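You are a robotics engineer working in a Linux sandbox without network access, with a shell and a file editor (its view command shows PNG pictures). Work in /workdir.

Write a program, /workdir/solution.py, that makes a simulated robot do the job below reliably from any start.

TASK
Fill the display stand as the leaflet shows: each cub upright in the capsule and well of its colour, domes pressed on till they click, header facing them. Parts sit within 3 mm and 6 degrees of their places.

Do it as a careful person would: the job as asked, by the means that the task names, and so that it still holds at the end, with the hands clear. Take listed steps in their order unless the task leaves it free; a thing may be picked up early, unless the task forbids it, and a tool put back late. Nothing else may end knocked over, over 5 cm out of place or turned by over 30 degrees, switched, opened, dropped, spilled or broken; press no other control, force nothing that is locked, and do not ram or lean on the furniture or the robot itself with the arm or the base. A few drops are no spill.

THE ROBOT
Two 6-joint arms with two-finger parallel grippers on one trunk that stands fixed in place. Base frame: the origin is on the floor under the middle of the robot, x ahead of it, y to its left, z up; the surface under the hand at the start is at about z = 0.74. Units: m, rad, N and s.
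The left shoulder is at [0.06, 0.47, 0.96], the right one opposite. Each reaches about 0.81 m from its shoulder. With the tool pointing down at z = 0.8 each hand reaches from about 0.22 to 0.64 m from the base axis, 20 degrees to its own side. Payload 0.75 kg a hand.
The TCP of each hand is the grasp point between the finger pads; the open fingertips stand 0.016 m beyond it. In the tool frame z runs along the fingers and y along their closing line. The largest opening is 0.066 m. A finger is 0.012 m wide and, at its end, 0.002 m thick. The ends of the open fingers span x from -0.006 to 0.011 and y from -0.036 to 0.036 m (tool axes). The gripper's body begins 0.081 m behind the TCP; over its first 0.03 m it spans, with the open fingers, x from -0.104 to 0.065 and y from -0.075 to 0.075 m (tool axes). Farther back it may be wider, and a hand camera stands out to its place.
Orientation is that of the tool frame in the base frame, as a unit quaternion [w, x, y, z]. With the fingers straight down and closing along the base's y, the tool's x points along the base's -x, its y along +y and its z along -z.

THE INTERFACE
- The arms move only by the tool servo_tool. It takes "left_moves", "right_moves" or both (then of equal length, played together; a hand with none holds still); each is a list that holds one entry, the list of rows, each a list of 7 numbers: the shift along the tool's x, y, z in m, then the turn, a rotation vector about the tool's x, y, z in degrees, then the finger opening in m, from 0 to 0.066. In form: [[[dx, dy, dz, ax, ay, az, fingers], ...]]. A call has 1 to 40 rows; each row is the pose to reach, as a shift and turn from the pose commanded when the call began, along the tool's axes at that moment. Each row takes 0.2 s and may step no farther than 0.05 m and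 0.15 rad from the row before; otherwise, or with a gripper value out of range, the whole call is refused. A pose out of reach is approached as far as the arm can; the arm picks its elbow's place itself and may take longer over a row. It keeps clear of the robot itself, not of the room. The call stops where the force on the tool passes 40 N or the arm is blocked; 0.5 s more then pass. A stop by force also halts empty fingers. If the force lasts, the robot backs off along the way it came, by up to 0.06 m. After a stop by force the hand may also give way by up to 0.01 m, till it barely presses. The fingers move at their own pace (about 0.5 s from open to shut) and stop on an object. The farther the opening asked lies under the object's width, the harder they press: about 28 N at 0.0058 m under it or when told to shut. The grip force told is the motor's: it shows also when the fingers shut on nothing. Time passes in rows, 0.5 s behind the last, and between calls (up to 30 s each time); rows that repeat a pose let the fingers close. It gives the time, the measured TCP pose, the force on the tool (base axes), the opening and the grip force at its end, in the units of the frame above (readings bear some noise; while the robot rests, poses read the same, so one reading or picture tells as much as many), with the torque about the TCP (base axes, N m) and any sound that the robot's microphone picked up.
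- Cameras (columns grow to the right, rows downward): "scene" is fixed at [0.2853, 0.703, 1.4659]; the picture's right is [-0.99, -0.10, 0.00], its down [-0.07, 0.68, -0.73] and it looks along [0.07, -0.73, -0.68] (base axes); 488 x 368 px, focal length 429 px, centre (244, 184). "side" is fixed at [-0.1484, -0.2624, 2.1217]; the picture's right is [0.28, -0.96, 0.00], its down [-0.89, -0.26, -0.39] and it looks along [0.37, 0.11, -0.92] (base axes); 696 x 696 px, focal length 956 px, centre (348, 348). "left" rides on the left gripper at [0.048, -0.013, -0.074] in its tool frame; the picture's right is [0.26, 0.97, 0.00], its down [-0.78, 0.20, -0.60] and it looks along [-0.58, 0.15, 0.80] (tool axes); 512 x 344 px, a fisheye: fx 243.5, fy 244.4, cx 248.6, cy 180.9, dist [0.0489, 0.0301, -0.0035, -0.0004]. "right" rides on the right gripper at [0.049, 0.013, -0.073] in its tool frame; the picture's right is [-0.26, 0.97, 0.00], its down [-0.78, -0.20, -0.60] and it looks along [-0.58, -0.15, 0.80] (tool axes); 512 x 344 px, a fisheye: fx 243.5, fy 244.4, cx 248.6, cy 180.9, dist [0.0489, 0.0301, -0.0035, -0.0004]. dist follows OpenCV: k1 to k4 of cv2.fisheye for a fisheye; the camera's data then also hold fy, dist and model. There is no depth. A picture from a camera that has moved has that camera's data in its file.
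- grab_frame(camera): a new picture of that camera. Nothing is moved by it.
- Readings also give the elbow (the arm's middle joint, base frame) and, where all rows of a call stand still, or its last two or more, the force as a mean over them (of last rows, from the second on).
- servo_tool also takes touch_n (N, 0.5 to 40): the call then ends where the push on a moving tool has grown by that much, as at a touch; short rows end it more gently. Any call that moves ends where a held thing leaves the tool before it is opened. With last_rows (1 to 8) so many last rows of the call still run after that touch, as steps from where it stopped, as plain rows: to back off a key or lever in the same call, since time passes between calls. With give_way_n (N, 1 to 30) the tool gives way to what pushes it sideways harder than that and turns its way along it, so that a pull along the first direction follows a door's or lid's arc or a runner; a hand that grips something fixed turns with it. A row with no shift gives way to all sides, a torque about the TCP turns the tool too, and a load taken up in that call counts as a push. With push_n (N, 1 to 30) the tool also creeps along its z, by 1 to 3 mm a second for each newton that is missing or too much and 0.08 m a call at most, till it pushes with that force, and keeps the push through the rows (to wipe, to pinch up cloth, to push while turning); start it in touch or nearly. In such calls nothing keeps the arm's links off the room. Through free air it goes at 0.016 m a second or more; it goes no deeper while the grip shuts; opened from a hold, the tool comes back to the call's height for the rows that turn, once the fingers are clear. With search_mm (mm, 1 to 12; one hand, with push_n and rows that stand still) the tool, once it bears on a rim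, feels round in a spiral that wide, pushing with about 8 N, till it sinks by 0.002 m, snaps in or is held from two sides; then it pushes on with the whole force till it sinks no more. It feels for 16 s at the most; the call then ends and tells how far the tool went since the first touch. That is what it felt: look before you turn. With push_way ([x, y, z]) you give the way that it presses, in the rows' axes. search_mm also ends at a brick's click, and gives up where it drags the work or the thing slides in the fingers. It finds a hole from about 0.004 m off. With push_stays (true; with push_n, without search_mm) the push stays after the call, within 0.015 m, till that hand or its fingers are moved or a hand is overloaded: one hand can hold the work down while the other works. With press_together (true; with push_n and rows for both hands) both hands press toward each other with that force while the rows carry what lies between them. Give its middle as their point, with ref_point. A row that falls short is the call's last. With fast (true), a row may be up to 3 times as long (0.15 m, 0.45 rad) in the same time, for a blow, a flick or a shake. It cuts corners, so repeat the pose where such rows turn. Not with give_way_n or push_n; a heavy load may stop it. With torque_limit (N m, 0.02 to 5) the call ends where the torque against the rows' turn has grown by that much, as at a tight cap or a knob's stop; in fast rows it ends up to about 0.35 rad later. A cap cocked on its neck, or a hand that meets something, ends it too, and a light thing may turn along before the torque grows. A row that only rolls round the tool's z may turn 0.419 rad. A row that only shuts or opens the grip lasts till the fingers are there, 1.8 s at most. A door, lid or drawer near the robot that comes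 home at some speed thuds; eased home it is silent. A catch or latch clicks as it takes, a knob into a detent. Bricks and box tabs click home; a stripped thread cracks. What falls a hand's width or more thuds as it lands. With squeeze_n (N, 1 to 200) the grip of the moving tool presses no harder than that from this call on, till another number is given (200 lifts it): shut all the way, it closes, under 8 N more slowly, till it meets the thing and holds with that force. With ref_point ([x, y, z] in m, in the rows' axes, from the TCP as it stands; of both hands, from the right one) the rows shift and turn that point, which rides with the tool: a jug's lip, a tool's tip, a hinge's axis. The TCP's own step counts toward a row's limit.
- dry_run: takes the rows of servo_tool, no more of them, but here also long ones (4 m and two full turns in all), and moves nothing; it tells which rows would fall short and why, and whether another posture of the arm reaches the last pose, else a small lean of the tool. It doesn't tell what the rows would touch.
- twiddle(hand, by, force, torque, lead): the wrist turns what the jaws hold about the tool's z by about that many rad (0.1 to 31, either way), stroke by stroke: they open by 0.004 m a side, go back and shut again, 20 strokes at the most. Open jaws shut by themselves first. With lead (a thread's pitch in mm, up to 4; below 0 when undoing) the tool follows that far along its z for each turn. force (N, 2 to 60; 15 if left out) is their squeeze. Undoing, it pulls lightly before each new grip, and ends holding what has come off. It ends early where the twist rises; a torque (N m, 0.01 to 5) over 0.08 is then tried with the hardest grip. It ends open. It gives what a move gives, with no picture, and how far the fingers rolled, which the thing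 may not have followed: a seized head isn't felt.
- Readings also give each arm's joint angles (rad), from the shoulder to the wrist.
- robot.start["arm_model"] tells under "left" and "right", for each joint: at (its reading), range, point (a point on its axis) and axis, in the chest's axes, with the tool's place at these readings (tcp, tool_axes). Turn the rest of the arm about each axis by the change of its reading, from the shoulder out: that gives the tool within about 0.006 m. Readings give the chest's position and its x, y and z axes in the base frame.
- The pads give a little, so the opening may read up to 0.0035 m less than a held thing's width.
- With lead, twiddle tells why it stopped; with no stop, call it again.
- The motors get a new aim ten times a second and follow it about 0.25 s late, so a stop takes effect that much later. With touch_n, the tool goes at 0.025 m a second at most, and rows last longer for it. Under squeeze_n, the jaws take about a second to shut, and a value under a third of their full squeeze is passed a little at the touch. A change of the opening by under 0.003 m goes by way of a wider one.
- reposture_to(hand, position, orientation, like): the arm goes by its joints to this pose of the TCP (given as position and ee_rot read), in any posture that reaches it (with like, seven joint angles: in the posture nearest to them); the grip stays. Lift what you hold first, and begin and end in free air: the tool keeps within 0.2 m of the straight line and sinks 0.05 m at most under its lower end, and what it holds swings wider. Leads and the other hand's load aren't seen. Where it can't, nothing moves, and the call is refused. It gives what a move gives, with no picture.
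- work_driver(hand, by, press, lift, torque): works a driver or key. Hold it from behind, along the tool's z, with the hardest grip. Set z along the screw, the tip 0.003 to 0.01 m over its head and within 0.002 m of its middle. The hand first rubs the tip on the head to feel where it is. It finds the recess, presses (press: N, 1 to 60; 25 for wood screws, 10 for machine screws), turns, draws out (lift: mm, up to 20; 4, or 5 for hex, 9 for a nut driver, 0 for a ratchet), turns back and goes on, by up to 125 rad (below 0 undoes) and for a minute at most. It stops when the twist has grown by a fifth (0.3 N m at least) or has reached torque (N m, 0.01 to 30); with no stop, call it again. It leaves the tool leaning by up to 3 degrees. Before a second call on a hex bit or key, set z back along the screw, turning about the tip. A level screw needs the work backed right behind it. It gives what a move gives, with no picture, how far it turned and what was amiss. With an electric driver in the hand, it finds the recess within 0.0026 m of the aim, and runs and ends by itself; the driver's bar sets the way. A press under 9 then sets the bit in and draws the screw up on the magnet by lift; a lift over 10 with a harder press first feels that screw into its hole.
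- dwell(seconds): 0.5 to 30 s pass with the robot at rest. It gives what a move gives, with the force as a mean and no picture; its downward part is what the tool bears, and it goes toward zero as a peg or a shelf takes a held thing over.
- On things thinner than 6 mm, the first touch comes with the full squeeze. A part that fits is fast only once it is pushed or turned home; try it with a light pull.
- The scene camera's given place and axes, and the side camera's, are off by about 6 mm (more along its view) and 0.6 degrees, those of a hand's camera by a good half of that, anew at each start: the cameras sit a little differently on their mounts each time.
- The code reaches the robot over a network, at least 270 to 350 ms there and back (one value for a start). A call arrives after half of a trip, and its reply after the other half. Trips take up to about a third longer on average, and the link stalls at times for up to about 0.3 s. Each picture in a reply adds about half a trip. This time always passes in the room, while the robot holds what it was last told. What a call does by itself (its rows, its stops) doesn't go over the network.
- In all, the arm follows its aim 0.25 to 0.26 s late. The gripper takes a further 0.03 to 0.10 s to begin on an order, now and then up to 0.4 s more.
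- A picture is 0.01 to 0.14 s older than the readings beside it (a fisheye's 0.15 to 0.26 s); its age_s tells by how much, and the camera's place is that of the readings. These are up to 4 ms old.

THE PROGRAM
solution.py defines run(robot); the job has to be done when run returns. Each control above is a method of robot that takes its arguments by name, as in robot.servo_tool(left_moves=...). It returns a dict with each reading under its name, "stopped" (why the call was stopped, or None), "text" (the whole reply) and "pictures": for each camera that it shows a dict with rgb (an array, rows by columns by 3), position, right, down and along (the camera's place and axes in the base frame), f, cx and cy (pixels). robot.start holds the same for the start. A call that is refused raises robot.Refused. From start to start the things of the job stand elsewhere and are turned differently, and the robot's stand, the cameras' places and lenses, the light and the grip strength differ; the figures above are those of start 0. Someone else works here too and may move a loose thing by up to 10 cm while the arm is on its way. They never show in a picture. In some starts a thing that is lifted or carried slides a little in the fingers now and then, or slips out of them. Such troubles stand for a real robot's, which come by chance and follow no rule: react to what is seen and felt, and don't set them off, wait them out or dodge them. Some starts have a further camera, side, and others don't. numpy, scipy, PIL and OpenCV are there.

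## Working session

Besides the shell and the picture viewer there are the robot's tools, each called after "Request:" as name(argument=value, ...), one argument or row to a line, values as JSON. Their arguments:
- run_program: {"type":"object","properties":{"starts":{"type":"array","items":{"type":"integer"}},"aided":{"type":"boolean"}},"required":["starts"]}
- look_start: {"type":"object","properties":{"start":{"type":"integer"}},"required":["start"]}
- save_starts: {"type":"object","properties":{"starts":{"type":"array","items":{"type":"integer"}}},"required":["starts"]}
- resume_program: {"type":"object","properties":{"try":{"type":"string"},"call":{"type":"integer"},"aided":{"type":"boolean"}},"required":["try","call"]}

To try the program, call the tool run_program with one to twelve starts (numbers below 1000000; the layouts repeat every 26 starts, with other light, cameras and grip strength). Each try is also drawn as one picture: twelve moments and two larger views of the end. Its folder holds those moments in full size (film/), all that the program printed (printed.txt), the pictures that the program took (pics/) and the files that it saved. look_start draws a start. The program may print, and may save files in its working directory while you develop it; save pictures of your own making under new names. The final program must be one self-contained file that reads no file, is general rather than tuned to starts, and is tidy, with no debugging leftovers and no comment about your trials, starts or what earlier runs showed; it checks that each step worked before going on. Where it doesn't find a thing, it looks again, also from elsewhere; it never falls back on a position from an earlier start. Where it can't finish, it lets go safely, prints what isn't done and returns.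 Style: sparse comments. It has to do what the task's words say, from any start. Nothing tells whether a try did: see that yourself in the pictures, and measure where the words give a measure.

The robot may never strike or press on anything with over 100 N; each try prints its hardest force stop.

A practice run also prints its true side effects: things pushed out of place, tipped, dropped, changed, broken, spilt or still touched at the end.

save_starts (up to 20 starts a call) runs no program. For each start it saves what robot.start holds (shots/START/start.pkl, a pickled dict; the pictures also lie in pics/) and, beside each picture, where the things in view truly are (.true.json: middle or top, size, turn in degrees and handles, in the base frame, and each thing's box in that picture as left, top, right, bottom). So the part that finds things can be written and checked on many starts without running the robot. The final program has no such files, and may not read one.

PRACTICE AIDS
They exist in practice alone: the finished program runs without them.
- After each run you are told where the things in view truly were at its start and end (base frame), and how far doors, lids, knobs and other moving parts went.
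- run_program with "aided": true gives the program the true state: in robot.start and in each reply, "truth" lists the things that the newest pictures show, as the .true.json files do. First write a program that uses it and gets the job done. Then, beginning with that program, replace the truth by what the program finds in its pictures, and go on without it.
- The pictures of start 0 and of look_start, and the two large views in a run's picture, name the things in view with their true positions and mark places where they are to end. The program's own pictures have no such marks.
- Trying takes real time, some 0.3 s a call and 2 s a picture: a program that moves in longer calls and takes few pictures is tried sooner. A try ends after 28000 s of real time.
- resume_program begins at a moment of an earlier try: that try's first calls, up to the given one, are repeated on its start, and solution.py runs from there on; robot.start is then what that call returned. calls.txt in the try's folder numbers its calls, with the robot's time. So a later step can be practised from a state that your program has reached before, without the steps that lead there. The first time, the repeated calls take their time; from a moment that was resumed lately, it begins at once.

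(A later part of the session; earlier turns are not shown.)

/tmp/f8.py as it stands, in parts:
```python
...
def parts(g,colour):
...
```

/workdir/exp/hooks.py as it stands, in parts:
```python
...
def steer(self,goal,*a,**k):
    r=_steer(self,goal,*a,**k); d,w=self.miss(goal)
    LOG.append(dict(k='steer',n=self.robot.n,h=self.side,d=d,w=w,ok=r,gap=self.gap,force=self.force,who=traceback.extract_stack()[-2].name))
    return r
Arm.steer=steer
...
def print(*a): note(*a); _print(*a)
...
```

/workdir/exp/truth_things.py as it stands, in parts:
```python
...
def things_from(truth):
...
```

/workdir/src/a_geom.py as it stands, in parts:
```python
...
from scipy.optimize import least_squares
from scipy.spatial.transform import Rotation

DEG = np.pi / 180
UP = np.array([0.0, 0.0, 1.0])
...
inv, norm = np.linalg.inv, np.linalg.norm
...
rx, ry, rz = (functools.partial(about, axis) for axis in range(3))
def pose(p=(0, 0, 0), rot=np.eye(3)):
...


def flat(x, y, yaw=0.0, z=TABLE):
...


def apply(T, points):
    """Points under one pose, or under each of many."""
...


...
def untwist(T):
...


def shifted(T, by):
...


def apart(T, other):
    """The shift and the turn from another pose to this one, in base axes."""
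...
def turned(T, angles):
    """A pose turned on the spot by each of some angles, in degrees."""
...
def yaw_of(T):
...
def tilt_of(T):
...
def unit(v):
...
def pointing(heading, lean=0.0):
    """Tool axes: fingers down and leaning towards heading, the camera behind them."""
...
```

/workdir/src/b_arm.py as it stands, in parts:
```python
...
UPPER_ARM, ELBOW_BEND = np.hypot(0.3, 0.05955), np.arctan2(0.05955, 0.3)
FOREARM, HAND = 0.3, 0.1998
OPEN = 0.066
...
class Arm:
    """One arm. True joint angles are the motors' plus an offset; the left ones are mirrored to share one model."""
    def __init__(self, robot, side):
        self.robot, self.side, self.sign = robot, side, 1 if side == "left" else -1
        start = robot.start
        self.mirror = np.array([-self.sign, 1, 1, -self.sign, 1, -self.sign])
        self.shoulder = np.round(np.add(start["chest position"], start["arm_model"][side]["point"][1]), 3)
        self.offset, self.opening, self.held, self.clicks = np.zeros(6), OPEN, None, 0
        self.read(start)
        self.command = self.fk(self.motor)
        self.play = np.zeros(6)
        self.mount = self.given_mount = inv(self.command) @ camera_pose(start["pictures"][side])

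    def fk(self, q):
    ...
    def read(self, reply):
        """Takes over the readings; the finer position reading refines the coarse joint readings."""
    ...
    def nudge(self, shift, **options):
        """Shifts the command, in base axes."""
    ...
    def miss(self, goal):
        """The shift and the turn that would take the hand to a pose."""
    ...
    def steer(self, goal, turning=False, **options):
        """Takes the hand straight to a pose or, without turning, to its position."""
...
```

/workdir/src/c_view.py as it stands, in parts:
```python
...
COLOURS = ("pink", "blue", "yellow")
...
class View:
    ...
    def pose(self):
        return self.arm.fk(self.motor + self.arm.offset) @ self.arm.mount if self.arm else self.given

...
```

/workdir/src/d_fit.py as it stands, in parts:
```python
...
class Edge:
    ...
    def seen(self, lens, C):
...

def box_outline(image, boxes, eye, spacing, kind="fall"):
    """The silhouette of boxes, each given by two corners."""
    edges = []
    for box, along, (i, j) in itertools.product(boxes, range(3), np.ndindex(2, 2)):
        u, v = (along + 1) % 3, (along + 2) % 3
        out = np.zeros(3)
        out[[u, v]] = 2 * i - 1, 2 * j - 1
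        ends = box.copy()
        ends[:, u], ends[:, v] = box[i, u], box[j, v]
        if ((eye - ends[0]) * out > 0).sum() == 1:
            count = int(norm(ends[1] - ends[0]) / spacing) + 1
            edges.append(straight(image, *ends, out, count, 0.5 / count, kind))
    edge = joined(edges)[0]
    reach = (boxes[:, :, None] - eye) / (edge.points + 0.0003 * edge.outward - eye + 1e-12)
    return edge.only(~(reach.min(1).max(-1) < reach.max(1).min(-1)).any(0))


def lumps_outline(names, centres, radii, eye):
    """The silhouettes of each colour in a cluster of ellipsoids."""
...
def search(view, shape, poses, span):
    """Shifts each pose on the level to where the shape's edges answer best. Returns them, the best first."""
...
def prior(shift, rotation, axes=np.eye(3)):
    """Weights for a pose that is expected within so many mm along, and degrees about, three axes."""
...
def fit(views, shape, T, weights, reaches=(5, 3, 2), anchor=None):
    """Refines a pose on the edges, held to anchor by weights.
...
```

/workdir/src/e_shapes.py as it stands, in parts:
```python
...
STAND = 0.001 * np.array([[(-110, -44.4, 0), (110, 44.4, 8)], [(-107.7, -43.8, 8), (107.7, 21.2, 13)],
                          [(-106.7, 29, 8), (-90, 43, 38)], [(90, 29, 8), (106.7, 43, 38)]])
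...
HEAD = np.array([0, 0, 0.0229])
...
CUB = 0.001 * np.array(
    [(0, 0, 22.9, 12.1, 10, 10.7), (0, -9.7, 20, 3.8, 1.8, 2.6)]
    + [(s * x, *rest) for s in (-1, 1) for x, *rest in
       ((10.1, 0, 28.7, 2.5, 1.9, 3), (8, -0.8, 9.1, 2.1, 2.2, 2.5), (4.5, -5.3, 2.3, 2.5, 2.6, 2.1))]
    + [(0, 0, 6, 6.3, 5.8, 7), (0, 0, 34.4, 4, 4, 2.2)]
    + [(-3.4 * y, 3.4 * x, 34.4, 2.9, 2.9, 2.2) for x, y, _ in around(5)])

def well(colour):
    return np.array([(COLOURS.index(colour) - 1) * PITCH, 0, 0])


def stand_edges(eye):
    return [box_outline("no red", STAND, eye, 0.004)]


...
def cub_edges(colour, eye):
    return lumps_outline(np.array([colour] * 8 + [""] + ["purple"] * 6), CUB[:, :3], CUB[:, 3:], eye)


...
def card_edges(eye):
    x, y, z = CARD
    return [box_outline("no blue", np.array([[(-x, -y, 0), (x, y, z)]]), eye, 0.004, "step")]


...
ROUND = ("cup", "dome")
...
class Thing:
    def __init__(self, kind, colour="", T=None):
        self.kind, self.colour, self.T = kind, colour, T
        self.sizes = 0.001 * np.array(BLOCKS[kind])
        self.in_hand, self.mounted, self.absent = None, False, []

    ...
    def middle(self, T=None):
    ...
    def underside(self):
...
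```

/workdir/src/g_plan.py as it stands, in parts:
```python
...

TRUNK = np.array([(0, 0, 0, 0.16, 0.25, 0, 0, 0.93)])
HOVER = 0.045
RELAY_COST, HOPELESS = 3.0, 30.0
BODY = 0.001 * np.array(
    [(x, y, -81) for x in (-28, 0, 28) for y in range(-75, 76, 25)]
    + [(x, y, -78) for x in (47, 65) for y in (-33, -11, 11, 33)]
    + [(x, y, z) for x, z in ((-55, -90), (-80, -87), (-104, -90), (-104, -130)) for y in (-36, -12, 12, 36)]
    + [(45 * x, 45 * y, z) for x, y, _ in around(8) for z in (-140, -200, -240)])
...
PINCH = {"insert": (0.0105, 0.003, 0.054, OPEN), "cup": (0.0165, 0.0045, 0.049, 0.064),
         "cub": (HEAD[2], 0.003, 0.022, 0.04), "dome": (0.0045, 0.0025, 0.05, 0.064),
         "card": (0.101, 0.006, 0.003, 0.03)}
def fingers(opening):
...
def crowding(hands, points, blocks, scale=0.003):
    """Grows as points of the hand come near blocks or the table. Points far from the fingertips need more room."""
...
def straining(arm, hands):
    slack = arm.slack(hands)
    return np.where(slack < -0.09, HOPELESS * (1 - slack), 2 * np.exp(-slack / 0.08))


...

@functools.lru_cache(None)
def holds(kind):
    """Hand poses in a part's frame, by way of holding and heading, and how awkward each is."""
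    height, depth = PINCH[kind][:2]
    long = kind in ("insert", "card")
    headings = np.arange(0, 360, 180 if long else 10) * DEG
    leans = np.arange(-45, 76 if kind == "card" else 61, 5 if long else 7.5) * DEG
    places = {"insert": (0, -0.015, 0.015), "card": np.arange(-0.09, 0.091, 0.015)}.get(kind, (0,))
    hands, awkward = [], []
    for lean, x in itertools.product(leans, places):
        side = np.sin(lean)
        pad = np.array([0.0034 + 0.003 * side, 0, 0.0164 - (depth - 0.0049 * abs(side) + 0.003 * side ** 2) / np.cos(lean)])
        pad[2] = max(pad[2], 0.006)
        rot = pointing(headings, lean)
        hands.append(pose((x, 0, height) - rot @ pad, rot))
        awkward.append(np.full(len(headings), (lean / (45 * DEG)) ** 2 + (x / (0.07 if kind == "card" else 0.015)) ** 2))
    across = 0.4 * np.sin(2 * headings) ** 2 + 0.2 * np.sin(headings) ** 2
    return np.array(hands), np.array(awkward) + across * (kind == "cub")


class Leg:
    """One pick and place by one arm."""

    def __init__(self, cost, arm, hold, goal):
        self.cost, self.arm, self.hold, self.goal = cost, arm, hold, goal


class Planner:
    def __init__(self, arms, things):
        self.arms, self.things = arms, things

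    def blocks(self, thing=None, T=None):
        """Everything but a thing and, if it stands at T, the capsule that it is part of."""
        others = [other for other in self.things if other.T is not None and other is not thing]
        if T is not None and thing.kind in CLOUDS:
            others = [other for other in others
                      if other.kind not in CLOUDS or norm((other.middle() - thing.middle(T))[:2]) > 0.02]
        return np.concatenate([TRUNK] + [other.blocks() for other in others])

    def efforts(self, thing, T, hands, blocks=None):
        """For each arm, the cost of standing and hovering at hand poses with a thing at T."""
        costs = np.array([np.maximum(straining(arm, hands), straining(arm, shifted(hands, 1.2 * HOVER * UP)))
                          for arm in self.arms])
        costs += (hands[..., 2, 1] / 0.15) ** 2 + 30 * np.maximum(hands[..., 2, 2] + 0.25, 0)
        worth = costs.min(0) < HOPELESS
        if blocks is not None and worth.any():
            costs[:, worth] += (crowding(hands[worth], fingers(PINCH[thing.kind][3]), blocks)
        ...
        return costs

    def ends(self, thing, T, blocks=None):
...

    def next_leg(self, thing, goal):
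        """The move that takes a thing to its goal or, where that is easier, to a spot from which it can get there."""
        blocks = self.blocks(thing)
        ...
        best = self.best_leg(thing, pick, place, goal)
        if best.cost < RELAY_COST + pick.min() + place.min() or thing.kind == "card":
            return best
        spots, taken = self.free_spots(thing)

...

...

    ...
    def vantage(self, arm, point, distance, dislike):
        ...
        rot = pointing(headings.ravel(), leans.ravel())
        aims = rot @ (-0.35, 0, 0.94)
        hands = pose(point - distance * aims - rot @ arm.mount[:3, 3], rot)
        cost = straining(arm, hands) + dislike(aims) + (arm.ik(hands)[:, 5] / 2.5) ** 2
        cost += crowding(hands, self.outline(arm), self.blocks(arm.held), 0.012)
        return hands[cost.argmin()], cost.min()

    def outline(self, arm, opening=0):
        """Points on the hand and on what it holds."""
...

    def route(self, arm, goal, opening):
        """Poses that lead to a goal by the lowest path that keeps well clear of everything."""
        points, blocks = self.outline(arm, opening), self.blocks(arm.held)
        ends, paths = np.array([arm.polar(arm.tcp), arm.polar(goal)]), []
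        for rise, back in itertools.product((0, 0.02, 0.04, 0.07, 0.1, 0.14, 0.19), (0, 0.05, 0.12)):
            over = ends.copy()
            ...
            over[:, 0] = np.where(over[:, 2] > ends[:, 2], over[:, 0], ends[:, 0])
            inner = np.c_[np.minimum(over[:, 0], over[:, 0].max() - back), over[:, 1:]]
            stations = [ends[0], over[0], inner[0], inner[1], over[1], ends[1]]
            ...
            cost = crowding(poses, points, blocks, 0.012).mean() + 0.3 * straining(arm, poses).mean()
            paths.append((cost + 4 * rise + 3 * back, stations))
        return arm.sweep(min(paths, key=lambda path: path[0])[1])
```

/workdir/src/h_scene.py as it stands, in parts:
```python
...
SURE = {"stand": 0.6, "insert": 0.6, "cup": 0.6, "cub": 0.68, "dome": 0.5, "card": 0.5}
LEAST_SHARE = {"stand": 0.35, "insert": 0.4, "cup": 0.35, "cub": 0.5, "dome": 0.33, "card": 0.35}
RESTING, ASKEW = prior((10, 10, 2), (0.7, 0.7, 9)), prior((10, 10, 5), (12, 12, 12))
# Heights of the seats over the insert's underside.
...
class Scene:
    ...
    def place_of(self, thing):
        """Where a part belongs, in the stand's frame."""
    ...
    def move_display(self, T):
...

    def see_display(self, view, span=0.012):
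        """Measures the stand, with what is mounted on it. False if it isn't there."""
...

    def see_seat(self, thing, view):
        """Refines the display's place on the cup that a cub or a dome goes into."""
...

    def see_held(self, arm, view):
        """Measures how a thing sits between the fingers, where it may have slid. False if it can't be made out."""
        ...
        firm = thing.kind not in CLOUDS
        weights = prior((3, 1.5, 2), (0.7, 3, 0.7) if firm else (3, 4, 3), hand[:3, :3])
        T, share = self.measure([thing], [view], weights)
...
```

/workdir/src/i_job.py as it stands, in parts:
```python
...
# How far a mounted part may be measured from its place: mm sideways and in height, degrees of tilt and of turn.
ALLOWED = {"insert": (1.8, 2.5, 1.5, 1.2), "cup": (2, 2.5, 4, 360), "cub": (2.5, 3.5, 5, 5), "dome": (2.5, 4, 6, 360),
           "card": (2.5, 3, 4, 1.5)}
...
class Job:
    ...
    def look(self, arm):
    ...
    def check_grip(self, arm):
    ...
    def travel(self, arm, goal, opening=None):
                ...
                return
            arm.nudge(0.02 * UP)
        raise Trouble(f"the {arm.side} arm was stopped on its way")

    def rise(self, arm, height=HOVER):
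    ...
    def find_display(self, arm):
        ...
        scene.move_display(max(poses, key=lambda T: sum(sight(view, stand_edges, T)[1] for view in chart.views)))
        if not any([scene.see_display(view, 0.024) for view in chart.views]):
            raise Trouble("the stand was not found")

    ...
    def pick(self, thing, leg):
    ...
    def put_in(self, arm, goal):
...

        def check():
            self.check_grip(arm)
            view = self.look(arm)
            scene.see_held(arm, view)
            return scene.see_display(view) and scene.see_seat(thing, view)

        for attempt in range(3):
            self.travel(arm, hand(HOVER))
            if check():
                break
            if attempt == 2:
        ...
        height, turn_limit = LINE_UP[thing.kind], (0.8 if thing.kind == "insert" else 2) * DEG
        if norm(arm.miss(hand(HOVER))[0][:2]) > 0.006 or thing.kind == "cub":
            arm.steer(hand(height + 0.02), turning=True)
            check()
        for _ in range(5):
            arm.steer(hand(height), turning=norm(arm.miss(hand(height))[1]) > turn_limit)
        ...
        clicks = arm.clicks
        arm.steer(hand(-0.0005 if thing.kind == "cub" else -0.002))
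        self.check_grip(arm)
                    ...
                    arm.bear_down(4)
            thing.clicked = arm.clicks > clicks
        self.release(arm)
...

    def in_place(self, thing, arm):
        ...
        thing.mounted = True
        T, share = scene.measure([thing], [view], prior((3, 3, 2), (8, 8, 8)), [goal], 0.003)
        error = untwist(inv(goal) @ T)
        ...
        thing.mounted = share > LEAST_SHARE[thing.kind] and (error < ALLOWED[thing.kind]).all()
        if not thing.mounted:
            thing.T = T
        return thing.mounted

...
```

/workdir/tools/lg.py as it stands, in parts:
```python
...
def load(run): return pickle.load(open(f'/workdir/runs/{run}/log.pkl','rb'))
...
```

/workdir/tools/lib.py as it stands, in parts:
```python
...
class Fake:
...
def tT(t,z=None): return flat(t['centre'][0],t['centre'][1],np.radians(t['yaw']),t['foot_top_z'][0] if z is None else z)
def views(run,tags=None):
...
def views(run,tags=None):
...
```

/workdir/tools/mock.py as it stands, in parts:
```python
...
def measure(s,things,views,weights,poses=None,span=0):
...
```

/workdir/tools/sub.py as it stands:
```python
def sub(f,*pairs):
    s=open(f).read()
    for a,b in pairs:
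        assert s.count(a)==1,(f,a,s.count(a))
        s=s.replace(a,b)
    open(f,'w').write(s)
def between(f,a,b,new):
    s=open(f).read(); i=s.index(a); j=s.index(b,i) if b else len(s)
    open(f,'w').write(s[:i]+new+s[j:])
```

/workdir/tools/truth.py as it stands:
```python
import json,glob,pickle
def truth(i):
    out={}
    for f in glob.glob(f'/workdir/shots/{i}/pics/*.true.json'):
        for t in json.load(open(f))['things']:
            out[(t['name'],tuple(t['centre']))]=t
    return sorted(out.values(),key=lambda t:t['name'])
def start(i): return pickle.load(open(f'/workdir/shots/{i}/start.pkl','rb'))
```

View /workdir/v/a.png

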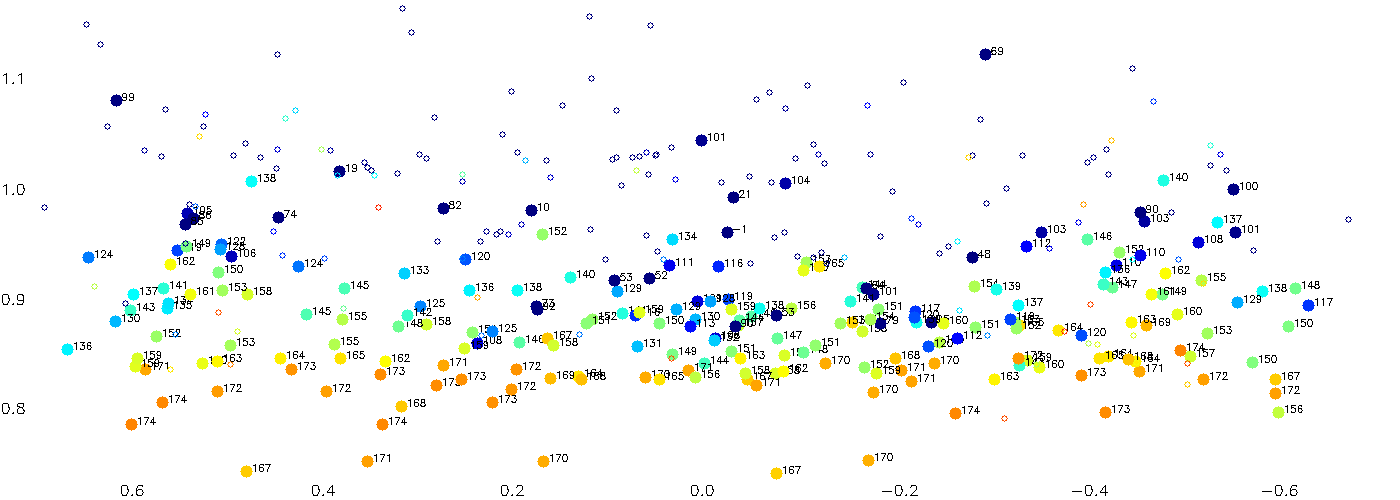

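```bash
cd /workdir && export OMP_NUM_THREADS=1 && cat > tools/held.py <<'EOF'
# held.py RUN from to: believed and true pose of the part being handled, at each picture
exec(open('/workdir/tools/lib.py').read())
run=[r.split('/')[-1] for r in glob.glob('/workdir/runs/'+sys.argv[1]+'*')][0]; L=load(run); lo,hi=int(sys.argv[2]),int(sys.argv[3])
A={h:Arm(Fake(L[0]['start']),h) for h in('left','right')}
for k,e in enumerate(L):
    if e['k']=='call' and lo<=e['n']<=hi and (e['o'].get('heard') or e['o'].get('stopped')): print(e['n'],e['who'][-2:],e['o'].get('heard'),(e['o'].get('stopped') or '')[:90])
    if e['k']=='note' and lo<=globals().get('n',0)<=hi: print('#',e['text'][:100])
    n=e.get('n',globals().get('n',0))
    if e['k']!='pic' or not lo<=e['n']<=hi: continue
    F=[g for g in L[k:k+30] if g['k']=='fit' and g['n']==e['n']]; a=A[e['h']]; H=a.fk(e['q']+e['off'])
    s='%d %s %s lean %d gap %.1f'%(e['n'],e['h'][0],e['tag'],np.degrees(np.arccos(-H[2,2])),e['g']*1000)
    for name in dict.fromkeys(g['what'] for g in F):
        g=max([g for g in F if g['what']==name],key=lambda g:g['share']); th=Thing(*e['state'][g['i']][:2],g['T']); c=th.middle()
        ts=[t for t in e['truth'] if t['name'].endswith(th.kind) and (th.kind=='dome' or t['name'].startswith(th.colour))]
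        s+=' | %s q%.2f'%(th.kind,g['share'])
        if ts:
            t=min(ts,key=lambda t:norm(t['centre']-c)); s+=' e '+' '.join('%.0f'%x for x in (c-t['centre'])*1000)+' t%.0f/%d'%(tilt_of(th.T)/DEG,t['tilt'])
            if th.kind not in ROUND: s+=' y%.0f/%d'%(yaw_of(th.T)/DEG,t['yaw'])
    print(s)
EOF
python3 tools/held.py 022_start0 195 220; python3 tools/held.py 022_start1 263 334
```

```text
196 r pick lean 14 gap 40.0 | cub q0.87 e -5 3 2 t0/0 y78/79
203 r pick lean 13 gap 20.1 | cub q0.88 e -4 3 2 t1/1 y78/79
206 r check lean 14 gap 20.1 | cub q0.66 e -3 5 0 t1/0 y-19/-18 | stand q0.87 e -2 2 5 t1/0 y-19/-19 | cup q0.90 e -2 2 5 t1/0
208 r check lean 14 gap 20.1 | cub q0.69 e -3 4 2 t2/1 y-19/-18 | stand q0.87 e -2 2 4 t1/0 y-19/-19 | cup q0.86 e -2 2 5 t1/0
210 r check lean 14 gap 20.1 | cub q0.71 e -2 5 2 t4/1 y-18/-17 | stand q0.80 e -2 2 4 t1/0 y-19/-19 | cup q0.62 e -3 2 5 t1/0
212 r check lean 13 gap 20.1 | cub q0.70 e -2 5 3 t1/3 y-18/-18 | stand q0.79 e -2 2 4 t1/0 y-19/-19 | cup q0.59 e -2 2 5 t1/0
214 r check lean 13 gap 20.1 | cub q0.63 e -2 5 2 t2/3 y-19/-18 | stand q0.78 e -2 2 4 t1/0 y-19/-19 | cup q0.61 e -2 3 5 t1/0
219 r in_place lean 13 gap 27.9 | stand q0.84 e -2 2 5 t1/0 y-19/-19 | cup q0.89 e -2 3 5 t1/0 | cub q0.86 e -2 4 4 t0/0 y-11/-11
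# placed blue cub [0.  0.9 0.7 7.8] 0.86
# the blue cub does not sit right
263 l approach lean 14 gap 39.3 | cub q0.84 e 2 -1 2 t0/0 y-5/-5
265 l pick lean 15 gap 39.3 | cub q0.77 e 1 -1 2 t0/0 y-5/-5
270 l pick lean 15 gap 20.2 | cub q0.73 e 2 -1 2 t0/0 y-5/-5
272 l check lean 15 gap 20.2 | cub q0.72 e 0 -3 3 t2/1 y-102/-101 | stand q0.86 e -1 -1 3 t0/0 y-102/-102 | cup q0.90 e -0 -1 4 t0/0
274 l check lean 13 gap 20.0 | cub q0.68 e 0 -2 3 t1/1 y-102/-100 | stand q0.84 e -1 -1 3 t0/0 y-102/-102 | cup q0.83 e -1 -1 4 t0/0
276 l check lean 14 gap 19.9 | cub q0.72 e 1 -2 3 t2/1 y-101/-100 | stand q0.76 e -1 -1 3 t0/0 y-102/-102 | cup q0.65 e -1 -1 4 t0/0
278 l check lean 13 gap 20.0 | cub q0.80 e 0 -3 3 t0/2 y-102/-101 | stand q0.74 e -1 -1 3 t0/0 y-102/-102 | cup q0.63 e -0 -0 4 t0/0
280 l check lean 13 gap 20.0 | cub q0.76 e 1 -3 2 t0/2 y-102/-101 | stand q0.76 e -1 -1 3 t0/0 y-102/-102 | cup q0.58 e -0 -1 3 t0/0
282 l check lean 13 gap 20.0 | cub q0.75 e 0 -3 2 t0/2 y-101/-101 | stand q0.74 e -1 -1 3 t0/0 y-102/-102 | cup q0.54 e -0 -1 3 t0/0
287 l in_place lean 13 gap 28.0 | stand q0.85 e -1 -1 3 t0/0 y-102/-102 | cup q0.89 e -1 -1 4 t0/0 | cub q0.62 e 0 -3 3 t1/0 y-97/-95
# placed yellow cub [0.7 0.9 1.1 5.5] 0.62
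# the yellow cub does not sit right
290 r approach lean 14 gap 40.3 | cub q0.80 e 4 -2 2 t1/0 y-96/-95
292 r pick lean 14 gap 40.3 | cub q0.77 e 3 -1 3 t2/0 y-96/-95
297 r pick lean 15 gap 20.3 | cub q0.79 e 4 -1 2 t11/11 y-98/-98
299 r check lean 17 gap 20.3 | cub q0.80 e 5 -3 1 t1/1 y-103/-102 | stand q0.90 e 3 -0 5 t0/0 y-102/-102 | cup q0.95 e 3 -0 5 t0/0
301 r check lean 19 gap 20.3 | cub q0.73 e 6 -2 0 t2/2 y-102/-101 | stand q0.90 e 3 -0 5 t0/0 y-102/-102 | cup q0.94 e 3 -0 5 t0/0
303 r check lean 19 gap 20.3 | cub q0.76 e 5 -2 1 t2/2 y-101/-101 | stand q0.86 e 3 -0 5 t0/0 y-102/-102 | cup q0.84 e 3 -0 5 t0/0
305 r check lean 17 gap 20.3 | cub q0.72 e 5 -2 2 t1/2 y-102/-103 | stand q0.84 e 2 -0 5 t0/0 y-102/-102 | cup q0.91 e 3 -0 6 t0/0
310 r in_place lean 16 gap 28.1 | stand q0.90 e 3 -0 5 t0/0 y-102/-102 | cup q0.94 e 3 -0 5 t0/0 | cub q0.78 e 4 -1 3 t3/0 y-103/-103
# placed yellow cub [1.2 2.3 3.7 1.2] 0.78
313 l approach lean 29 gap 63.8 | dome q0.76 e -4 -0 -4 t0/0
315 l pick lean 29 gap 63.8 | dome q0.60 e -4 -0 -1 t0/0
321 l pick lean 30 gap 48.8 | dome q0.67 e -4 -2 1 t2/1
324 l check lean 32 gap 48.5 | dome q0.65 e 2 -1 2 t1/3 | stand q0.84 e 0 -2 4 t1/0 y-102/-102 | cup q0.95 e 1 -2 5 t1/0
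326 l check lean 32 gap 48.5 | dome q0.68 e 0 -2 5 t1/2 | stand q0.84 e -0 -2 4 t1/0 y-102/-102 | cup q0.85 e 1 -2 4 t1/0
328 l check lean 32 gap 48.5 | dome q0.60 e 1 -1 5 t1/2 | stand q0.80 e -0 -2 4 t1/0 y-102/-102 | cup q0.87 e 1 -2 4 t1/0
329 ['steer', 'steer'] snap 
333 l in_place lean 32 gap 56.3 | stand q0.86 e 1 -2 4 t0/0 y-102/-102 | cup q0.95 e 1 -3 4 t0/0 | dome q0.54 e -0 -4 7 t6/0
# placed pink dome [1.5 2.6 6.  0. ] 0.54
# the pink dome does not sit right
```

```bash
cd /workdir && export OMP_NUM_THREADS=1 && cat > v/zerr.py <<'EOF'
exec(open('/workdir/tools/lib.py').read())
for run in sys.argv[1:]:
    L=load(run); arms,V=views(run); P=[e for e in L if e['k']=='pic']; out={'left':[],'right':[]}; seen=set()
    for e,v in zip(P,V):
        v.arm.offset=e['off']
        if e['tag'] not in('pick','in_place','put') or e['held'] is not None: continue
        F=[g for g in L if g['k']=='fit' and g['n']==e['n']]
        tcp=v.arm.fk(v.motor+v.arm.offset)
        if e['tag']=='pick':
            if not F: continue
            g=F[0]; th=Thing(*e['state'][g['i']][:2],g['T'])
        else:
            th=Thing('insert','',e['state'][1][2])
        ts=[t for t in e['truth'] if t['name'].endswith(th.kind) and (th.kind=='dome' or t['name'].startswith(th.colour))]
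        if not ts: continue
        t=min(ts,key=lambda t:norm(t['centre']-th.middle()))
        if t['tilt']>2 or (e['tag']=='pick' and (str(th),e['n']//15) in seen): continue
        seen.add((str(th),e['n']//15))
        if e['tag']!='pick': th=Thing('stand','',e['state'][0][2]); t=[t for t in e['truth'] if t['name']=='display stand'][0]
        T,q,_=fit([v],th.edges,search(v,th.edges,[th.T],.006)[0],prior((10,10,20),(1,1,5)))
        if q>.5: out[e['h']].append('%s%.0f'%(th.colour[:1]*(th.kind=='cub')+th.kind[:3] if th.kind!='stand' else 'S',(T[2,3]-t['foot_top_z'][0])*1000))
    for h in out: print(run[4:],h[0],' '.join(out[h]), '| mount',(untwist(inv(arms[h].given_mount)@arms[h].mount)[:3]*1000).round(1))
EOF
python3 v/zerr.py 022_start0 022_start1 015_start18 016_start15 016_start24 016_start2
```

```text
start0 l pcub0 S1 bcub-0 | mount [-0.3  0.7  1.2]
start0 r ins3 S5 cup4 S3 cup2 S5 cup4 S5 bcub1 S6 bcub3 S7 | mount [ 0.3  4.6 -1.9]
start1 l ins2 S2 S3 S3 pcub2 S4 bcub-0 S3 ycub1 S3 dom-2 S-0 dom4 | mount [ 1.3 -1.2 -3.3]
start1 r cup2 S6 cup4 S3 cup1 S6 ycub3 S6 | mount [ -1.3  -3.3 -12.3]
start18 l pcub1 S-4 S-4 ycub-1 ycub-1 S1 S2 | mount [2.9 1.6 2.9]
start18 r S-0 S-0 cup-2 S-1 S-1 cup-2 S-1 S-1 cup-2 S-4 S-6 bcub-4 S-6 S-1 S-1 S-1 dom-6 S-4 S-6 dom-8 dom-1 S1 S1 | mount [2.8 1.9 1. ]
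start15 l ins3 S2 S2 pcub1 S-2 S1 S2 S2 ycub-2 S2 S1 | mount [ 0.6 -2.5  0.7]
start15 r cup1 S3 S3 cup4 S3 S2 S3 dom0 S2 S2 S2 S3 dom-3 S0 S-0 | mount [ 0.8 -0.4 -0.2]
start24 l pcub3 S3 S3 bcub2 S2 S3 ycub3 S1 S-0 | mount [-3.1 -1.8 -1.6]
start24 r ins2 S3 S2 cup1 S2 S3 cup1 S1 S1 cup-0 S2 S2 pcub3 pcub2 S-3 S1 ycub0 S2 S2 dom2 S2 S3 dom-3 S2 S1 dom3 S2 S-2 | mount [-2.   1.4 -3.1]
start2 l pcub2 S3 S4 bcub-6 S3 S4 ycub-2 | mount [-0.7  2.3 -7.9]
start2 r ins0 cup1 S1 S-1 cup1 S2 S2 cup0 S1 S2 ycub-2 ycub-1 S1 S1 dom-1 S-0 S-3 S3 dom4 dom4 S1 | mount [-1.9  1.3  9.4]
```

```bash
cd /workdir && export OMP_NUM_THREADS=1 && cat > v/cubcal.py <<'EOF'
exec(open('/workdir/tools/lib.py').read())
D=[]
for run in sys.argv[1:]:
    L=load(run); arms,V=views(run); P=[e for e in L if e['k']=='pic']
    for e,v in zip(P,V):
        v.arm.offset=e['off']
        if e['tag'] not in('check','in_place','put') or not e['state'][1][3]: continue
        st=[t for t in e['truth'] if t['name']=='display stand']
        if not st: continue
        S=Scene(); things=[Thing(k,c,T) for k,c,T,m in e['state']]
        for t,s in zip(things,e['state']): t.mounted=bool(s[3])
        S.things=things; S.stand=things[0]; S.insert=things[1]; S.cups=[t for t in things if t.kind=='cup']
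        hand=v.arm.fk(v.motor+v.arm.offset)
        for th in things:
            if th.kind!='cub' or th.T is None or norm((th.middle()-hand[:3,3]))>0.07 or norm((th.middle()-hand[:3,3])[:2])>0.025: continue
            if e['held'] is not None and things[e['held']] is not th: continue
            t=[t for t in e['truth'] if t['name']==str(th)]
            if not t or t[0]['tilt']>2 or not S.see_display(v,.006): continue
            t=t[0]; cups=[(c,[u for u in e['truth'] if u['name']==c.colour+' capsule cup']) for c in S.cups]
            err=np.mean([c.middle()-u[0]['centre']+(0,0,.0005) for c,u in cups if u and c.mounted],0)
            T=flat(0,0,np.radians(t['yaw']),0); T=shifted(T,t['centre']+err-apply(T,(0,-.00075,.0183)))
            th.T=T; D.append((run,e['n'],th.colour,e['held'] is not None,(T[2,3]-S.stand.T[2,3]-.018)*1000,v,S,th))
import collections
def ev(tag):
    R=collections.defaultdict(list)
    for run,n,col,held,h,v,S,th in D:
        T,q=S.measure([th],[v],prior((10,10,10),(2,2,5)),[th.T],.003); d=(T-th.T)[:3,3]+(T-th.T)[:3,2]*HEAD[2]; ray=unit(apply(th.T,HEAD)-v.pose[:3,3]); lat=d-ray*(d@ray)
        if q>.5: R[col,'hover' if h>30 else 'low' if held else 'free'].append((d@ray*1000,*(lat@th.T[:3,:3])[:2]*1000,q))
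    for k in sorted(R): a=np.array(R[k]); print(tag,*k,len(a),'depth %.1f+-%.1f'%(a[:,0].mean(),a[:,0].std()),'lat %.1f %.1f'%tuple(a[:,1:3].mean(0)),'q%.2f'%a[:,3].mean())
ev('')
EOF
python3 v/cubcal.py 022_start0 022_start1 015_start18 016_start15 016_start24 016_start2
```

```text
 blue free 8 depth 4.0+-1.1 lat -0.5 0.6 q0.82
 blue hover 7 depth 3.5+-1.5 lat -0.5 0.3 q0.74
 blue low 9 depth 4.1+-3.2 lat 0.3 -0.0 q0.79
 pink free 13 depth -0.2+-3.6 lat 0.8 0.3 q0.79
 pink hover 5 depth 0.8+-2.0 lat 0.2 0.1 q0.74
 pink low 16 depth -1.4+-4.1 lat 1.1 -0.0 q0.84
 yellow free 8 depth 2.1+-2.8 lat 0.0 1.1 q0.73
 yellow hover 6 depth 3.3+-2.7 lat -0.3 0.6 q0.73
 yellow low 14 depth 2.2+-2.3 lat -0.4 1.1 q0.70
```

```bash
cd /workdir && export OMP_NUM_THREADS=1 && python3 - <<'EOF'
exec(open('tools/sub.py').read())
sub('src/d_fit.py',("count = int(norm(ends[1] - ends[0]) / spacing) + 1","count = max(int(norm(ends[1] - ends[0]) / spacing) + 1, least)"),
 ('def box_outline(image, boxes, eye, spacing, kind="fall"):','def box_outline(image, boxes, eye, spacing, least, kind="fall"):'))
sub('src/e_shapes.py',('[box_outline("no red", STAND, eye, 0.004)]','[box_outline("no red", STAND, eye, 0.005, 8), box_outline("green", STAND, eye, 0.015, 5)]'),
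 ('eye, 0.004, "step")','eye, 0.004, 1, "step")'),
 ('''    return lumps_outline(np.array([colour] * 8 + [""] + ["purple"] * 6), CUB[:, :3], CUB[:, 3:], eye)
''','''    names = np.array([colour] * 8 + [""] + ["purple"] * 6)
    return lumps_outline(names, CUB[:, :3], CUB[:, 3:] - FADING[colour] * (names == colour)[:, None], eye)
'''),
 ('''

def well(colour):''','''# A colour fades into shade this far inside the true outline.
FADING = {"pink": 0.0, "blue": 0.0003, "yellow": 0.0002}


def well(colour):'''),
 ("self.in_hand, self.mounted, self.absent = None, False, []","self.in_hand, self.mounted, self.clicked, self.absent = None, False, False, []"))
sub('src/g_plan.py',("TRUNK = np.array([(0, 0, 0, 0.16, 0.25, 0, 0, 0.93)])","""TRUNK = np.array([(0, 0, 0, 0.175, 0.7, 0, 0, 0.87), (0, 0, 0, 0.16, 0.7, 0, 0, 0.92),
                  (0.06, 0.47, 0, 0, 0, 0.1, 0, 1.0), (0.06, -0.47, 0, 0, 0, 0.1, 0, 1.0)])"""),
 ("(lean / (45 * DEG)) ** 2 + (x /","((lean / DEG - best_lean) / give) ** 2 + (x /"),
 ("    hands, awkward = [], []\n","    best_lean, give = {\"cub\": (24, 30), \"dome\": (15, 40), \"cup\": (10, 45)}.get(kind, (0, 45))\n    hands, awkward = [], []\n"),
 ('''    slack = arm.slack(hands)
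    return np.where(slack < -0.09, HOPELESS * (1 - slack), 2 * np.exp(-slack / 0.08))
''','''    """Grows as joints near their limits, and near poses at which the arm has fallen short."""
    slack = arm.slack(hands)
    cost = np.where(slack < -0.09, HOPELESS * (1 - slack), 2 * np.exp(-slack / 0.08))
    for T in arm.failed:
        cost = cost + 8 * np.exp(-(((hands - T) * (3, 3, 3, 18)) ** 2).sum((-1, -2)))
    return cost
'''),
 ("for rise, back in itertools.product((0, 0.02, 0.04, 0.07, 0.1, 0.14, 0.19), (0, 0.05, 0.12)):","for rise, back, lean in itertools.product((0, 0.02, 0.04, 0.07, 0.1, 0.14, 0.19), (0, 0.05, 0.12), (1, 0.2)):"),
 ("over[:, 0].max() - back), over[:, 1:]]","over[:, 0].max() - back), over[:, 1:4], lean * over[:, 4:]]"),
 ("cost + 4 * rise + 3 * back,","cost + 4 * rise + 3 * back - 0.5 * lean,"))
sub('src/b_arm.py',("self.offset, self.opening, self.held, self.clicks = np.zeros(6), OPEN, None, 0","self.offset, self.opening, self.held, self.clicks, self.failed = np.zeros(6), OPEN, None, 0, []"))
sub('src/h_scene.py',("prior((10, 10, 2), (0.7, 0.7, 9))","prior((10, 10, 3), (0.7, 0.7, 9))"),
 ("prior((3, 1.5, 2), (0.7, 3, 0.7) if firm else (3, 4, 3), hand[:3, :3])","prior((3, 1.5, 2), (0.7, 3, 0.7) if firm else (1, 1.5, 1) if thing.kind == \"dome\" else (3, 4, 3), hand[:3, :3])"))
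between('src/h_scene.py','    def see_display(','    def see_held(','''    def see_display(self, view, doubt, thing=None):
        """Measures the stand and what is mounted on it, lastly the cup that a thing goes into.
        doubt is how many mm off it may be. False if it isn't there."""
        members = [member for member in (self.stand, self.insert, *self.cups) if member.mounted]
        level = flat(*self.stand.T[:2, 3], yaw_of(self.stand.T), self.stand.T[2, 3])
        T, share = self.measure(members, [view], prior((doubt, doubt, min(doubt, 5)), (1, 1, doubt / 2)),
                                turned(level, np.array([-1, 0, 1]) * doubt / 8), 0.0012 * doubt)
        if share < LEAST_SHARE["stand"]:
            return False
        self.move_display(T)
        if thing and thing.kind in ("cub", "dome"):
            cup = self.cups[COLOURS.index(thing.colour)]
            T, share = self.measure([cup], [view], prior((0.7, 0.7, 0.4), (0.1, 0.1, 0.1)))
            if share > LEAST_SHARE["cup"]:
                self.move_display(shifted(self.stand.T, T[:3, 3] - cup.T[:3, 3]))
        return True

''')
sub('src/i_job.py',("scene.see_display(view, 0.024)","scene.see_display(view, 20)"),
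 ('''            arm.nudge(0.02 * UP)
        raise''','''            arm.nudge(0.02 * UP)
        arm.failed.append(goal)
        raise'''),
 ('''        def check():
            self.check_grip(arm)
            view = self.look(arm)
            scene.see_held(arm, view)
            return scene.see_display(view) and scene.see_seat(thing, view)

        for attempt in range(3):
            self.travel(arm, hand(HOVER))
            if check():
''','''        def check(doubt=2.5):
            self.check_grip(arm)
            view = self.look(arm)
            scene.see_held(arm, view)
            return scene.see_display(view, doubt, thing)

        for attempt in range(3):
            self.travel(arm, hand(0.1 if thing is scene.insert else HOVER))
            if check(12):
'''),
 ('''        if norm(arm.miss(hand(HOVER))[0][:2]) > 0.006 or thing.kind == "cub":
            arm.steer(hand(height + 0.02), turning=True)
            check()
''','''        if norm(arm.miss(hand(HOVER))[0][:2]) > 0.006 or thing.kind in ("insert", "cub"):
            arm.steer(hand(height + 0.022), turning=True)
            check(4)
'''),
 ('arm.steer(hand(-0.0005 if thing.kind == "cub" else -0.002))','arm.steer(hand(-0.002))'),
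 ("thing.clicked = arm.clicks > clicks","thing.clicked |= arm.clicks > clicks"),
 ('''        scene.see_display(view)
        scene.see_seat(thing, view)
''','''        scene.see_display(view, 3, thing)
'''),
 ("prior((3, 3, 2), (8, 8, 8)), [goal], 0.003)","prior((3, 3, 2), np.full(3, 0.5 if thing.clicked else 8)), [goal], 0.003)"),
 ('"dome": (2.5, 4, 6, 360)','"dome": (3.5, 6, 6, 360)'),
 ("        if not thing.mounted:\n            thing.T = T\n","        thing.mounted |= thing.clicked and share < SURE[\"dome\"]\n        if not thing.mounted:\n            thing.T = T\n"))
EOF
cat > v/t1.py <<'EOF'
exec(open('/workdir/tools/lib.py').read())
for run in sys.argv[1:]:
    L=load(run); arms,V=views(run); P=[e for e in L if e['k']=='pic']; s=''
    for e,v in zip(P,V):
        v.arm.offset=e['off']
        if e['tag'] in('check','in_place','put') and not e['state'][1][3]:
            S=Scene(); S.things=[Thing(k,c,T) for k,c,T,m in e['state']]; S.stand,S.insert=S.things[:2]; S.stand.mounted=True
            t=tT([t for t in e['truth'] if t['name']=='display stand'][0]); S.stand.T=shifted(t,(0,0,.003)); S.see_display(v,12); d=untwist(inv(t)@S.stand.T); s+=' %.1f,%.1f'%tuple(d[:2]*1000)
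    print(run,s)
EOF
python3 v/t1.py 022_start1 022_start0 016_start15 016_start2
```

```text
022_start1  0.0,-0.0 3.4,-0.7 9.7,3.2 3.4,-0.2 3.5,-0.1 3.2,-0.1 1.0,-0.1 3.0,0.0 2.6,-0.1 2.6,-0.5 5.4,-0.7 3.0,-0.3 5.3,-1.1 3.0,-0.7 3.5,-0.7 1.4,-0.5 4.4,-0.9 4.7,-1.0 5.2,-1.2 2.3,-0.0
022_start0  -7.4,3.4 -3.0,1.1 -3.5,1.2 -2.9,1.6 -3.8,1.5 -2.0,0.7 -3.2,1.3 -2.4,1.3
016_start15  -0.1,4.1 2.6,2.6 -5.5,3.9 4.4,2.9
016_start2  -2.6,2.2 -0.6,0.6 -3.5,1.8 -3.8,1.7
```

```bash
cd /workdir && export OMP_NUM_THREADS=1
python3 - <<'EOF'
exec(open('tools/sub.py').read())
sub('src/c_view.py',("        if arm:\n            self.gap,","        self.correction = np.eye(4)\n        if arm:\n            self.gap,"),
 ("return self.arm.fk(self.motor + self.arm.offset) @ self.arm.mount if","return self.correction @ self.arm.fk(self.motor + self.arm.offset) @ self.arm.mount if"))
between('src/g_plan.py','@functools.lru_cache(None)\ndef holds','class Planner','''@functools.lru_cache(None)
def holds(kind):
    """Hand poses in a part's frame, by way of holding and heading, and how awkward each is.
    A small part is best held so that the camera looks straight down on it."""
    height, depth = PINCH[kind][:2]
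    long = kind in ("insert", "card")
    headings = np.arange(0, 360, 180 if long else 10) * DEG
    leans = np.arange(-45, 76 if kind == "card" else 61, 5 if long else 7.5) * DEG
    places = {"insert": (0, -0.015, 0.015), "card": np.arange(-0.09, 0.091, 0.015)}.get(kind, (0,))
    skews = (0, -5, 5, -10, 10, -15, 15, -20, 20) if kind == "card" else (0,)
    best_lean, give = {"cub": (24, 30), "dome": (15, 40), "cup": (10, 45)}.get(kind, (0, 45))
    hands, awkward = [], []
    for lean, x, skew in itertools.product(leans, places, skews):
        side = np.sin(lean)
        pad = np.array([0.0034 + 0.003 * side, 0, 0.0164 - (depth - 0.0049 * abs(side) + 0.003 * side ** 2) / np.cos(lean)])
        pad[2] = max(pad[2], 0.006)
        rot = rx(skew * DEG) @ pointing(headings, lean)
        hands.append(pose((x, 0, height) - rot @ pad, rot))
        awkward.append(((lean / DEG - best_lean) / give) ** 2 + (x / (0.07 if kind == "card" else 0.015)) ** 2 + (skew / 5) ** 2)
    across = 0.4 * np.sin(2 * headings) ** 2 + 0.2 * np.sin(headings) ** 2
    return np.array(hands), np.array(awkward)[:, None] + across * (kind == "cub")


def arm_blocks(arm):
    """Columns round an arm's hand and forearm."""
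    T, q = arm.tcp, arm.motor
    wrist, elbow = T[:3, 3] - HAND * T[:3, 2], arm.shoulder + UPPER_ARM * (rz(q[0]) @ ry(q[1] + ELBOW_BEND))[:, 2]
    spots = [(apply(T, (-0.02, 0, -0.09)), 0.09)] + [(wrist + s * (elbow - wrist), 0.05) for s in (0, 0.3, 0.6)]
    return np.array([(x, y, 0, 0, 0, radius, z - radius, z + radius) for (x, y, z), radius in spots])


class Leg:
    """One pick and place by one arm. With a taker, the place is in the air and the other arm takes the part that way."""

    def __init__(self, cost, arm, hold, goal, taker=None):
        self.cost, self.arm, self.hold, self.goal, self.taker = cost, arm, hold, goal, taker


''')
sub('src/g_plan.py',
 ("costs += (hands[..., 2, 1] / 0.15) ** 2 + 30 *","costs += (hands[..., 2, 1] / 0.15) ** 2 * (thing.kind != \"card\") + 30 *"),
 ('''        if best.cost < RELAY_COST + pick.min() + place.min() or thing.kind == "card":
            return best
''','''        if best.cost < RELAY_COST + pick.min() + place.min():
            return best
        if thing.kind == "card":
            return min(best, *(self.handover(thing, pick, place, k) for k in (0, 1)), key=lambda leg: leg.cost)
'''),
 ('''    def next_leg(''','''    def handover(self, thing, pick, place, k):
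        """The best way for arm k to pick the card up and hand it to the other one."""
        hands, awkward = holds(thing.kind)
        hands, ends = hands.reshape(-1, 4, 4), []
        spots = np.array([flat(x, y, yaw * DEG, 0.83) for x in (0.3, 0.36, 0.42) for y in (-0.08, 0, 0.08)
                          for yaw in range(0, 360, 15)])
        cloud = np.r_[fingers(PINCH[thing.kind][3])[::2], BODY]
        for arm, costs in ((self.arms[k], pick[k]), (self.arms[1 - k], place[1 - k])):
            costs, chosen = (costs + awkward).ravel(), []
            for i in np.argsort(costs)[:600]:
                if len(chosen) < 50 and all(norm(apart(hands[i], hands[j]) * (8, 8, 8, 1, 1, 1)) > 0.2 for j in chosen):
                    chosen.append(i)
            in_air = straining(arm, spots[:, None] @ hands[chosen]) + straining(arm, spots[:, None] @ hands[chosen] @ pose(-0.05 * UP))
            ends.append((hands[chosen], costs[chosen] + in_air / 2, apply(hands[chosen], cloud)))
        (gives, giving, giver), (takes, taking, taker) = ends
        room = np.array([[cdist(a, b).min() for b in taker] for a in giver])
        total = giving[:, :, None] + taking[:, None] + 20 * np.exp(-(room - 0.02) / 0.012)
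        total += crowding(spots, thing.underside(), self.blocks(thing), 0.012)[:, None, None]
        spot, i, j = np.unravel_index(total.argmin(), total.shape)
        return Leg(total.min() + RELAY_COST, self.arms[k], gives[i], spots[spot], takes[j])

    def next_leg('''),
 ("        cost += crowding(hands, self.outline(arm), self.blocks(arm.held), 0.012)\n","        cost += crowding(hands, self.outline(arm), self.obstacles(arm), 0.012)\n"),
 ("self.outline(arm, opening), self.blocks(arm.held)","self.outline(arm, opening), self.obstacles(arm)"),
 ('''    def outline(''','''    def obstacles(self, arm):
        return np.r_[self.blocks(arm.held), arm_blocks(self.arms[arm is self.arms[0]])]

    def outline('''),
 ("aims = rot @ (-0.35, 0, 0.94)","aims = rot @ AIM"),
 ("HOVER = 0.045\n","HOVER = 0.045\n# The direction, in tool axes, in which a hand camera has the clearest view.\nAIM = np.array([-0.35, 0, 0.94])\n"))
sub('src/a_geom.py',("from scipy.spatial.transform","from scipy.spatial.distance import cdist\nfrom scipy.spatial.transform"))
EOF
cat > v/plan3.py <<'EOF'
exec(open('/workdir/tools/lib.py').read())
exec(open('/workdir/exp/truth_things.py').read())
import time
for i in map(int,sys.argv[1:]):
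    st=start(i); arms=[Arm(Fake(st),h) for h in('left','right')]; S=Scene(); W=things_from(pickle.load(open('v/truth%d.pkl'%i,'rb')))
    for t in S.things:
        m=[w for w in W if w.kind==t.kind]; t.T=m[0].T if m else None
    for t in S.parts[:-1]: t.T=S.stand.T@S.place_of(t)
    t0=time.time(); P=Planner(arms,S.things); G=S.stand.T@S.place_of(S.card); leg=P.next_leg(S.card,G)
    def d(H): return 'x%d lean%d skew%d %s'%(H[0,3]*1000,np.degrees(np.arcsin(H[0,2])),np.degrees(np.arcsin(H[2,1])),'+' if H[1,1]>0 else '-')
    print(i,'%.1f'%leg.cost,leg.arm.side[0],d(leg.hold),'sl %.2f'%leg.arm.slack(shifted(S.card.T@leg.hold,.03*UP)),'' if leg.taker is None else '-> '+d(leg.taker)+' at %.2f %.2f %d'%(*leg.goal[:2,3],yaw_of(leg.goal)/DEG),'%.0fs'%(time.time()-t0))
EOF
python3 v/plan3.py 0 1 2 3 4 5 6 7 8 9 10 11 12 > v/o1.txt 2>&1 & python3 v/plan3.py 13 14 15 16 17 18 19 20 21 22 23 24 25 > v/o2.txt 2>&1; wait; cat v/o1.txt v/o2.txt | cut -c1-200 | head -40
```

```text
0 0.9 l x-37 lean35 skew0 - sl 0.54  2s
1 0.2 l x-20 lean15 skew0 - sl 0.76  5s
2 1.3 l x-38 lean45 skew0 - sl 0.57  2s
3 2.2 l x-23 lean39 skew-5 - sl 0.24  2s
4 6.7 l x-19 lean9 skew0 - sl 0.31 -> x94 lean-50 skew0 - at 0.36 0.08 -90 4s
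5 5.5 l x-3 lean0 skew10 - sl 0.20  5s
6 0.3 l x-21 lean19 skew0 - sl 0.34  5s
7 5.6 l x-68 lean39 skew0 - sl 0.21 -> x36 lean-19 skew0 + at 0.30 0.00 -90 5s
8 0.1 l x-4 lean9 skew0 - sl 0.48  4s
9 33.1 l x27 lean-5 skew-20 - sl -0.01 -> x93 lean-70 skew0 - at 0.42 0.08 -165 3s
10 0.1 l x-4 lean9 skew0 - sl 0.65  6s
11 1.3 l x3 lean0 skew-5 + sl 0.36  5s
12 2.6 l x-49 lean54 skew0 + sl 0.29  2s
13 5.3 l x-52 lean35 skew0 - sl 0.55 -> x67 lean-29 skew0 + at 0.30 0.08 -90 7s
14 0.9 l x22 lean-29 skew0 + sl 0.24  4s
15 0.2 l x-5 lean15 skew0 - sl 0.35  5s
16 5.1 l x-52 lean29 skew0 - sl 0.52 -> x66 lean-24 skew0 + at 0.30 -0.08 -90 5s
17 18.1 l x-98 lean39 skew-14 - sl 0.04 -> x60 lean20 skew0 + at 0.36 -0.08 -45 6s
18 0.5 l x-22 lean29 skew0 - sl 0.63  6s
19 0.4 l x-21 lean24 skew0 - sl 0.51  4s
20 17.5 l x-28 lean15 skew20 + sl 0.11  5s
21 1.6 l x-53 lean45 skew0 - sl 0.34  3s
22 14.3 l x45 lean20 skew5 + sl 0.06 -> x-97 lean35 skew5 - at 0.36 0.08 14 3s
23 0.0 l x3 lean0 skew0 + sl 0.58  4s
24 0.9 l x-22 lean35 skew0 - sl 0.20  2s
25 0.0 l x-4 lean4 skew0 - sl 0.76  4s
```

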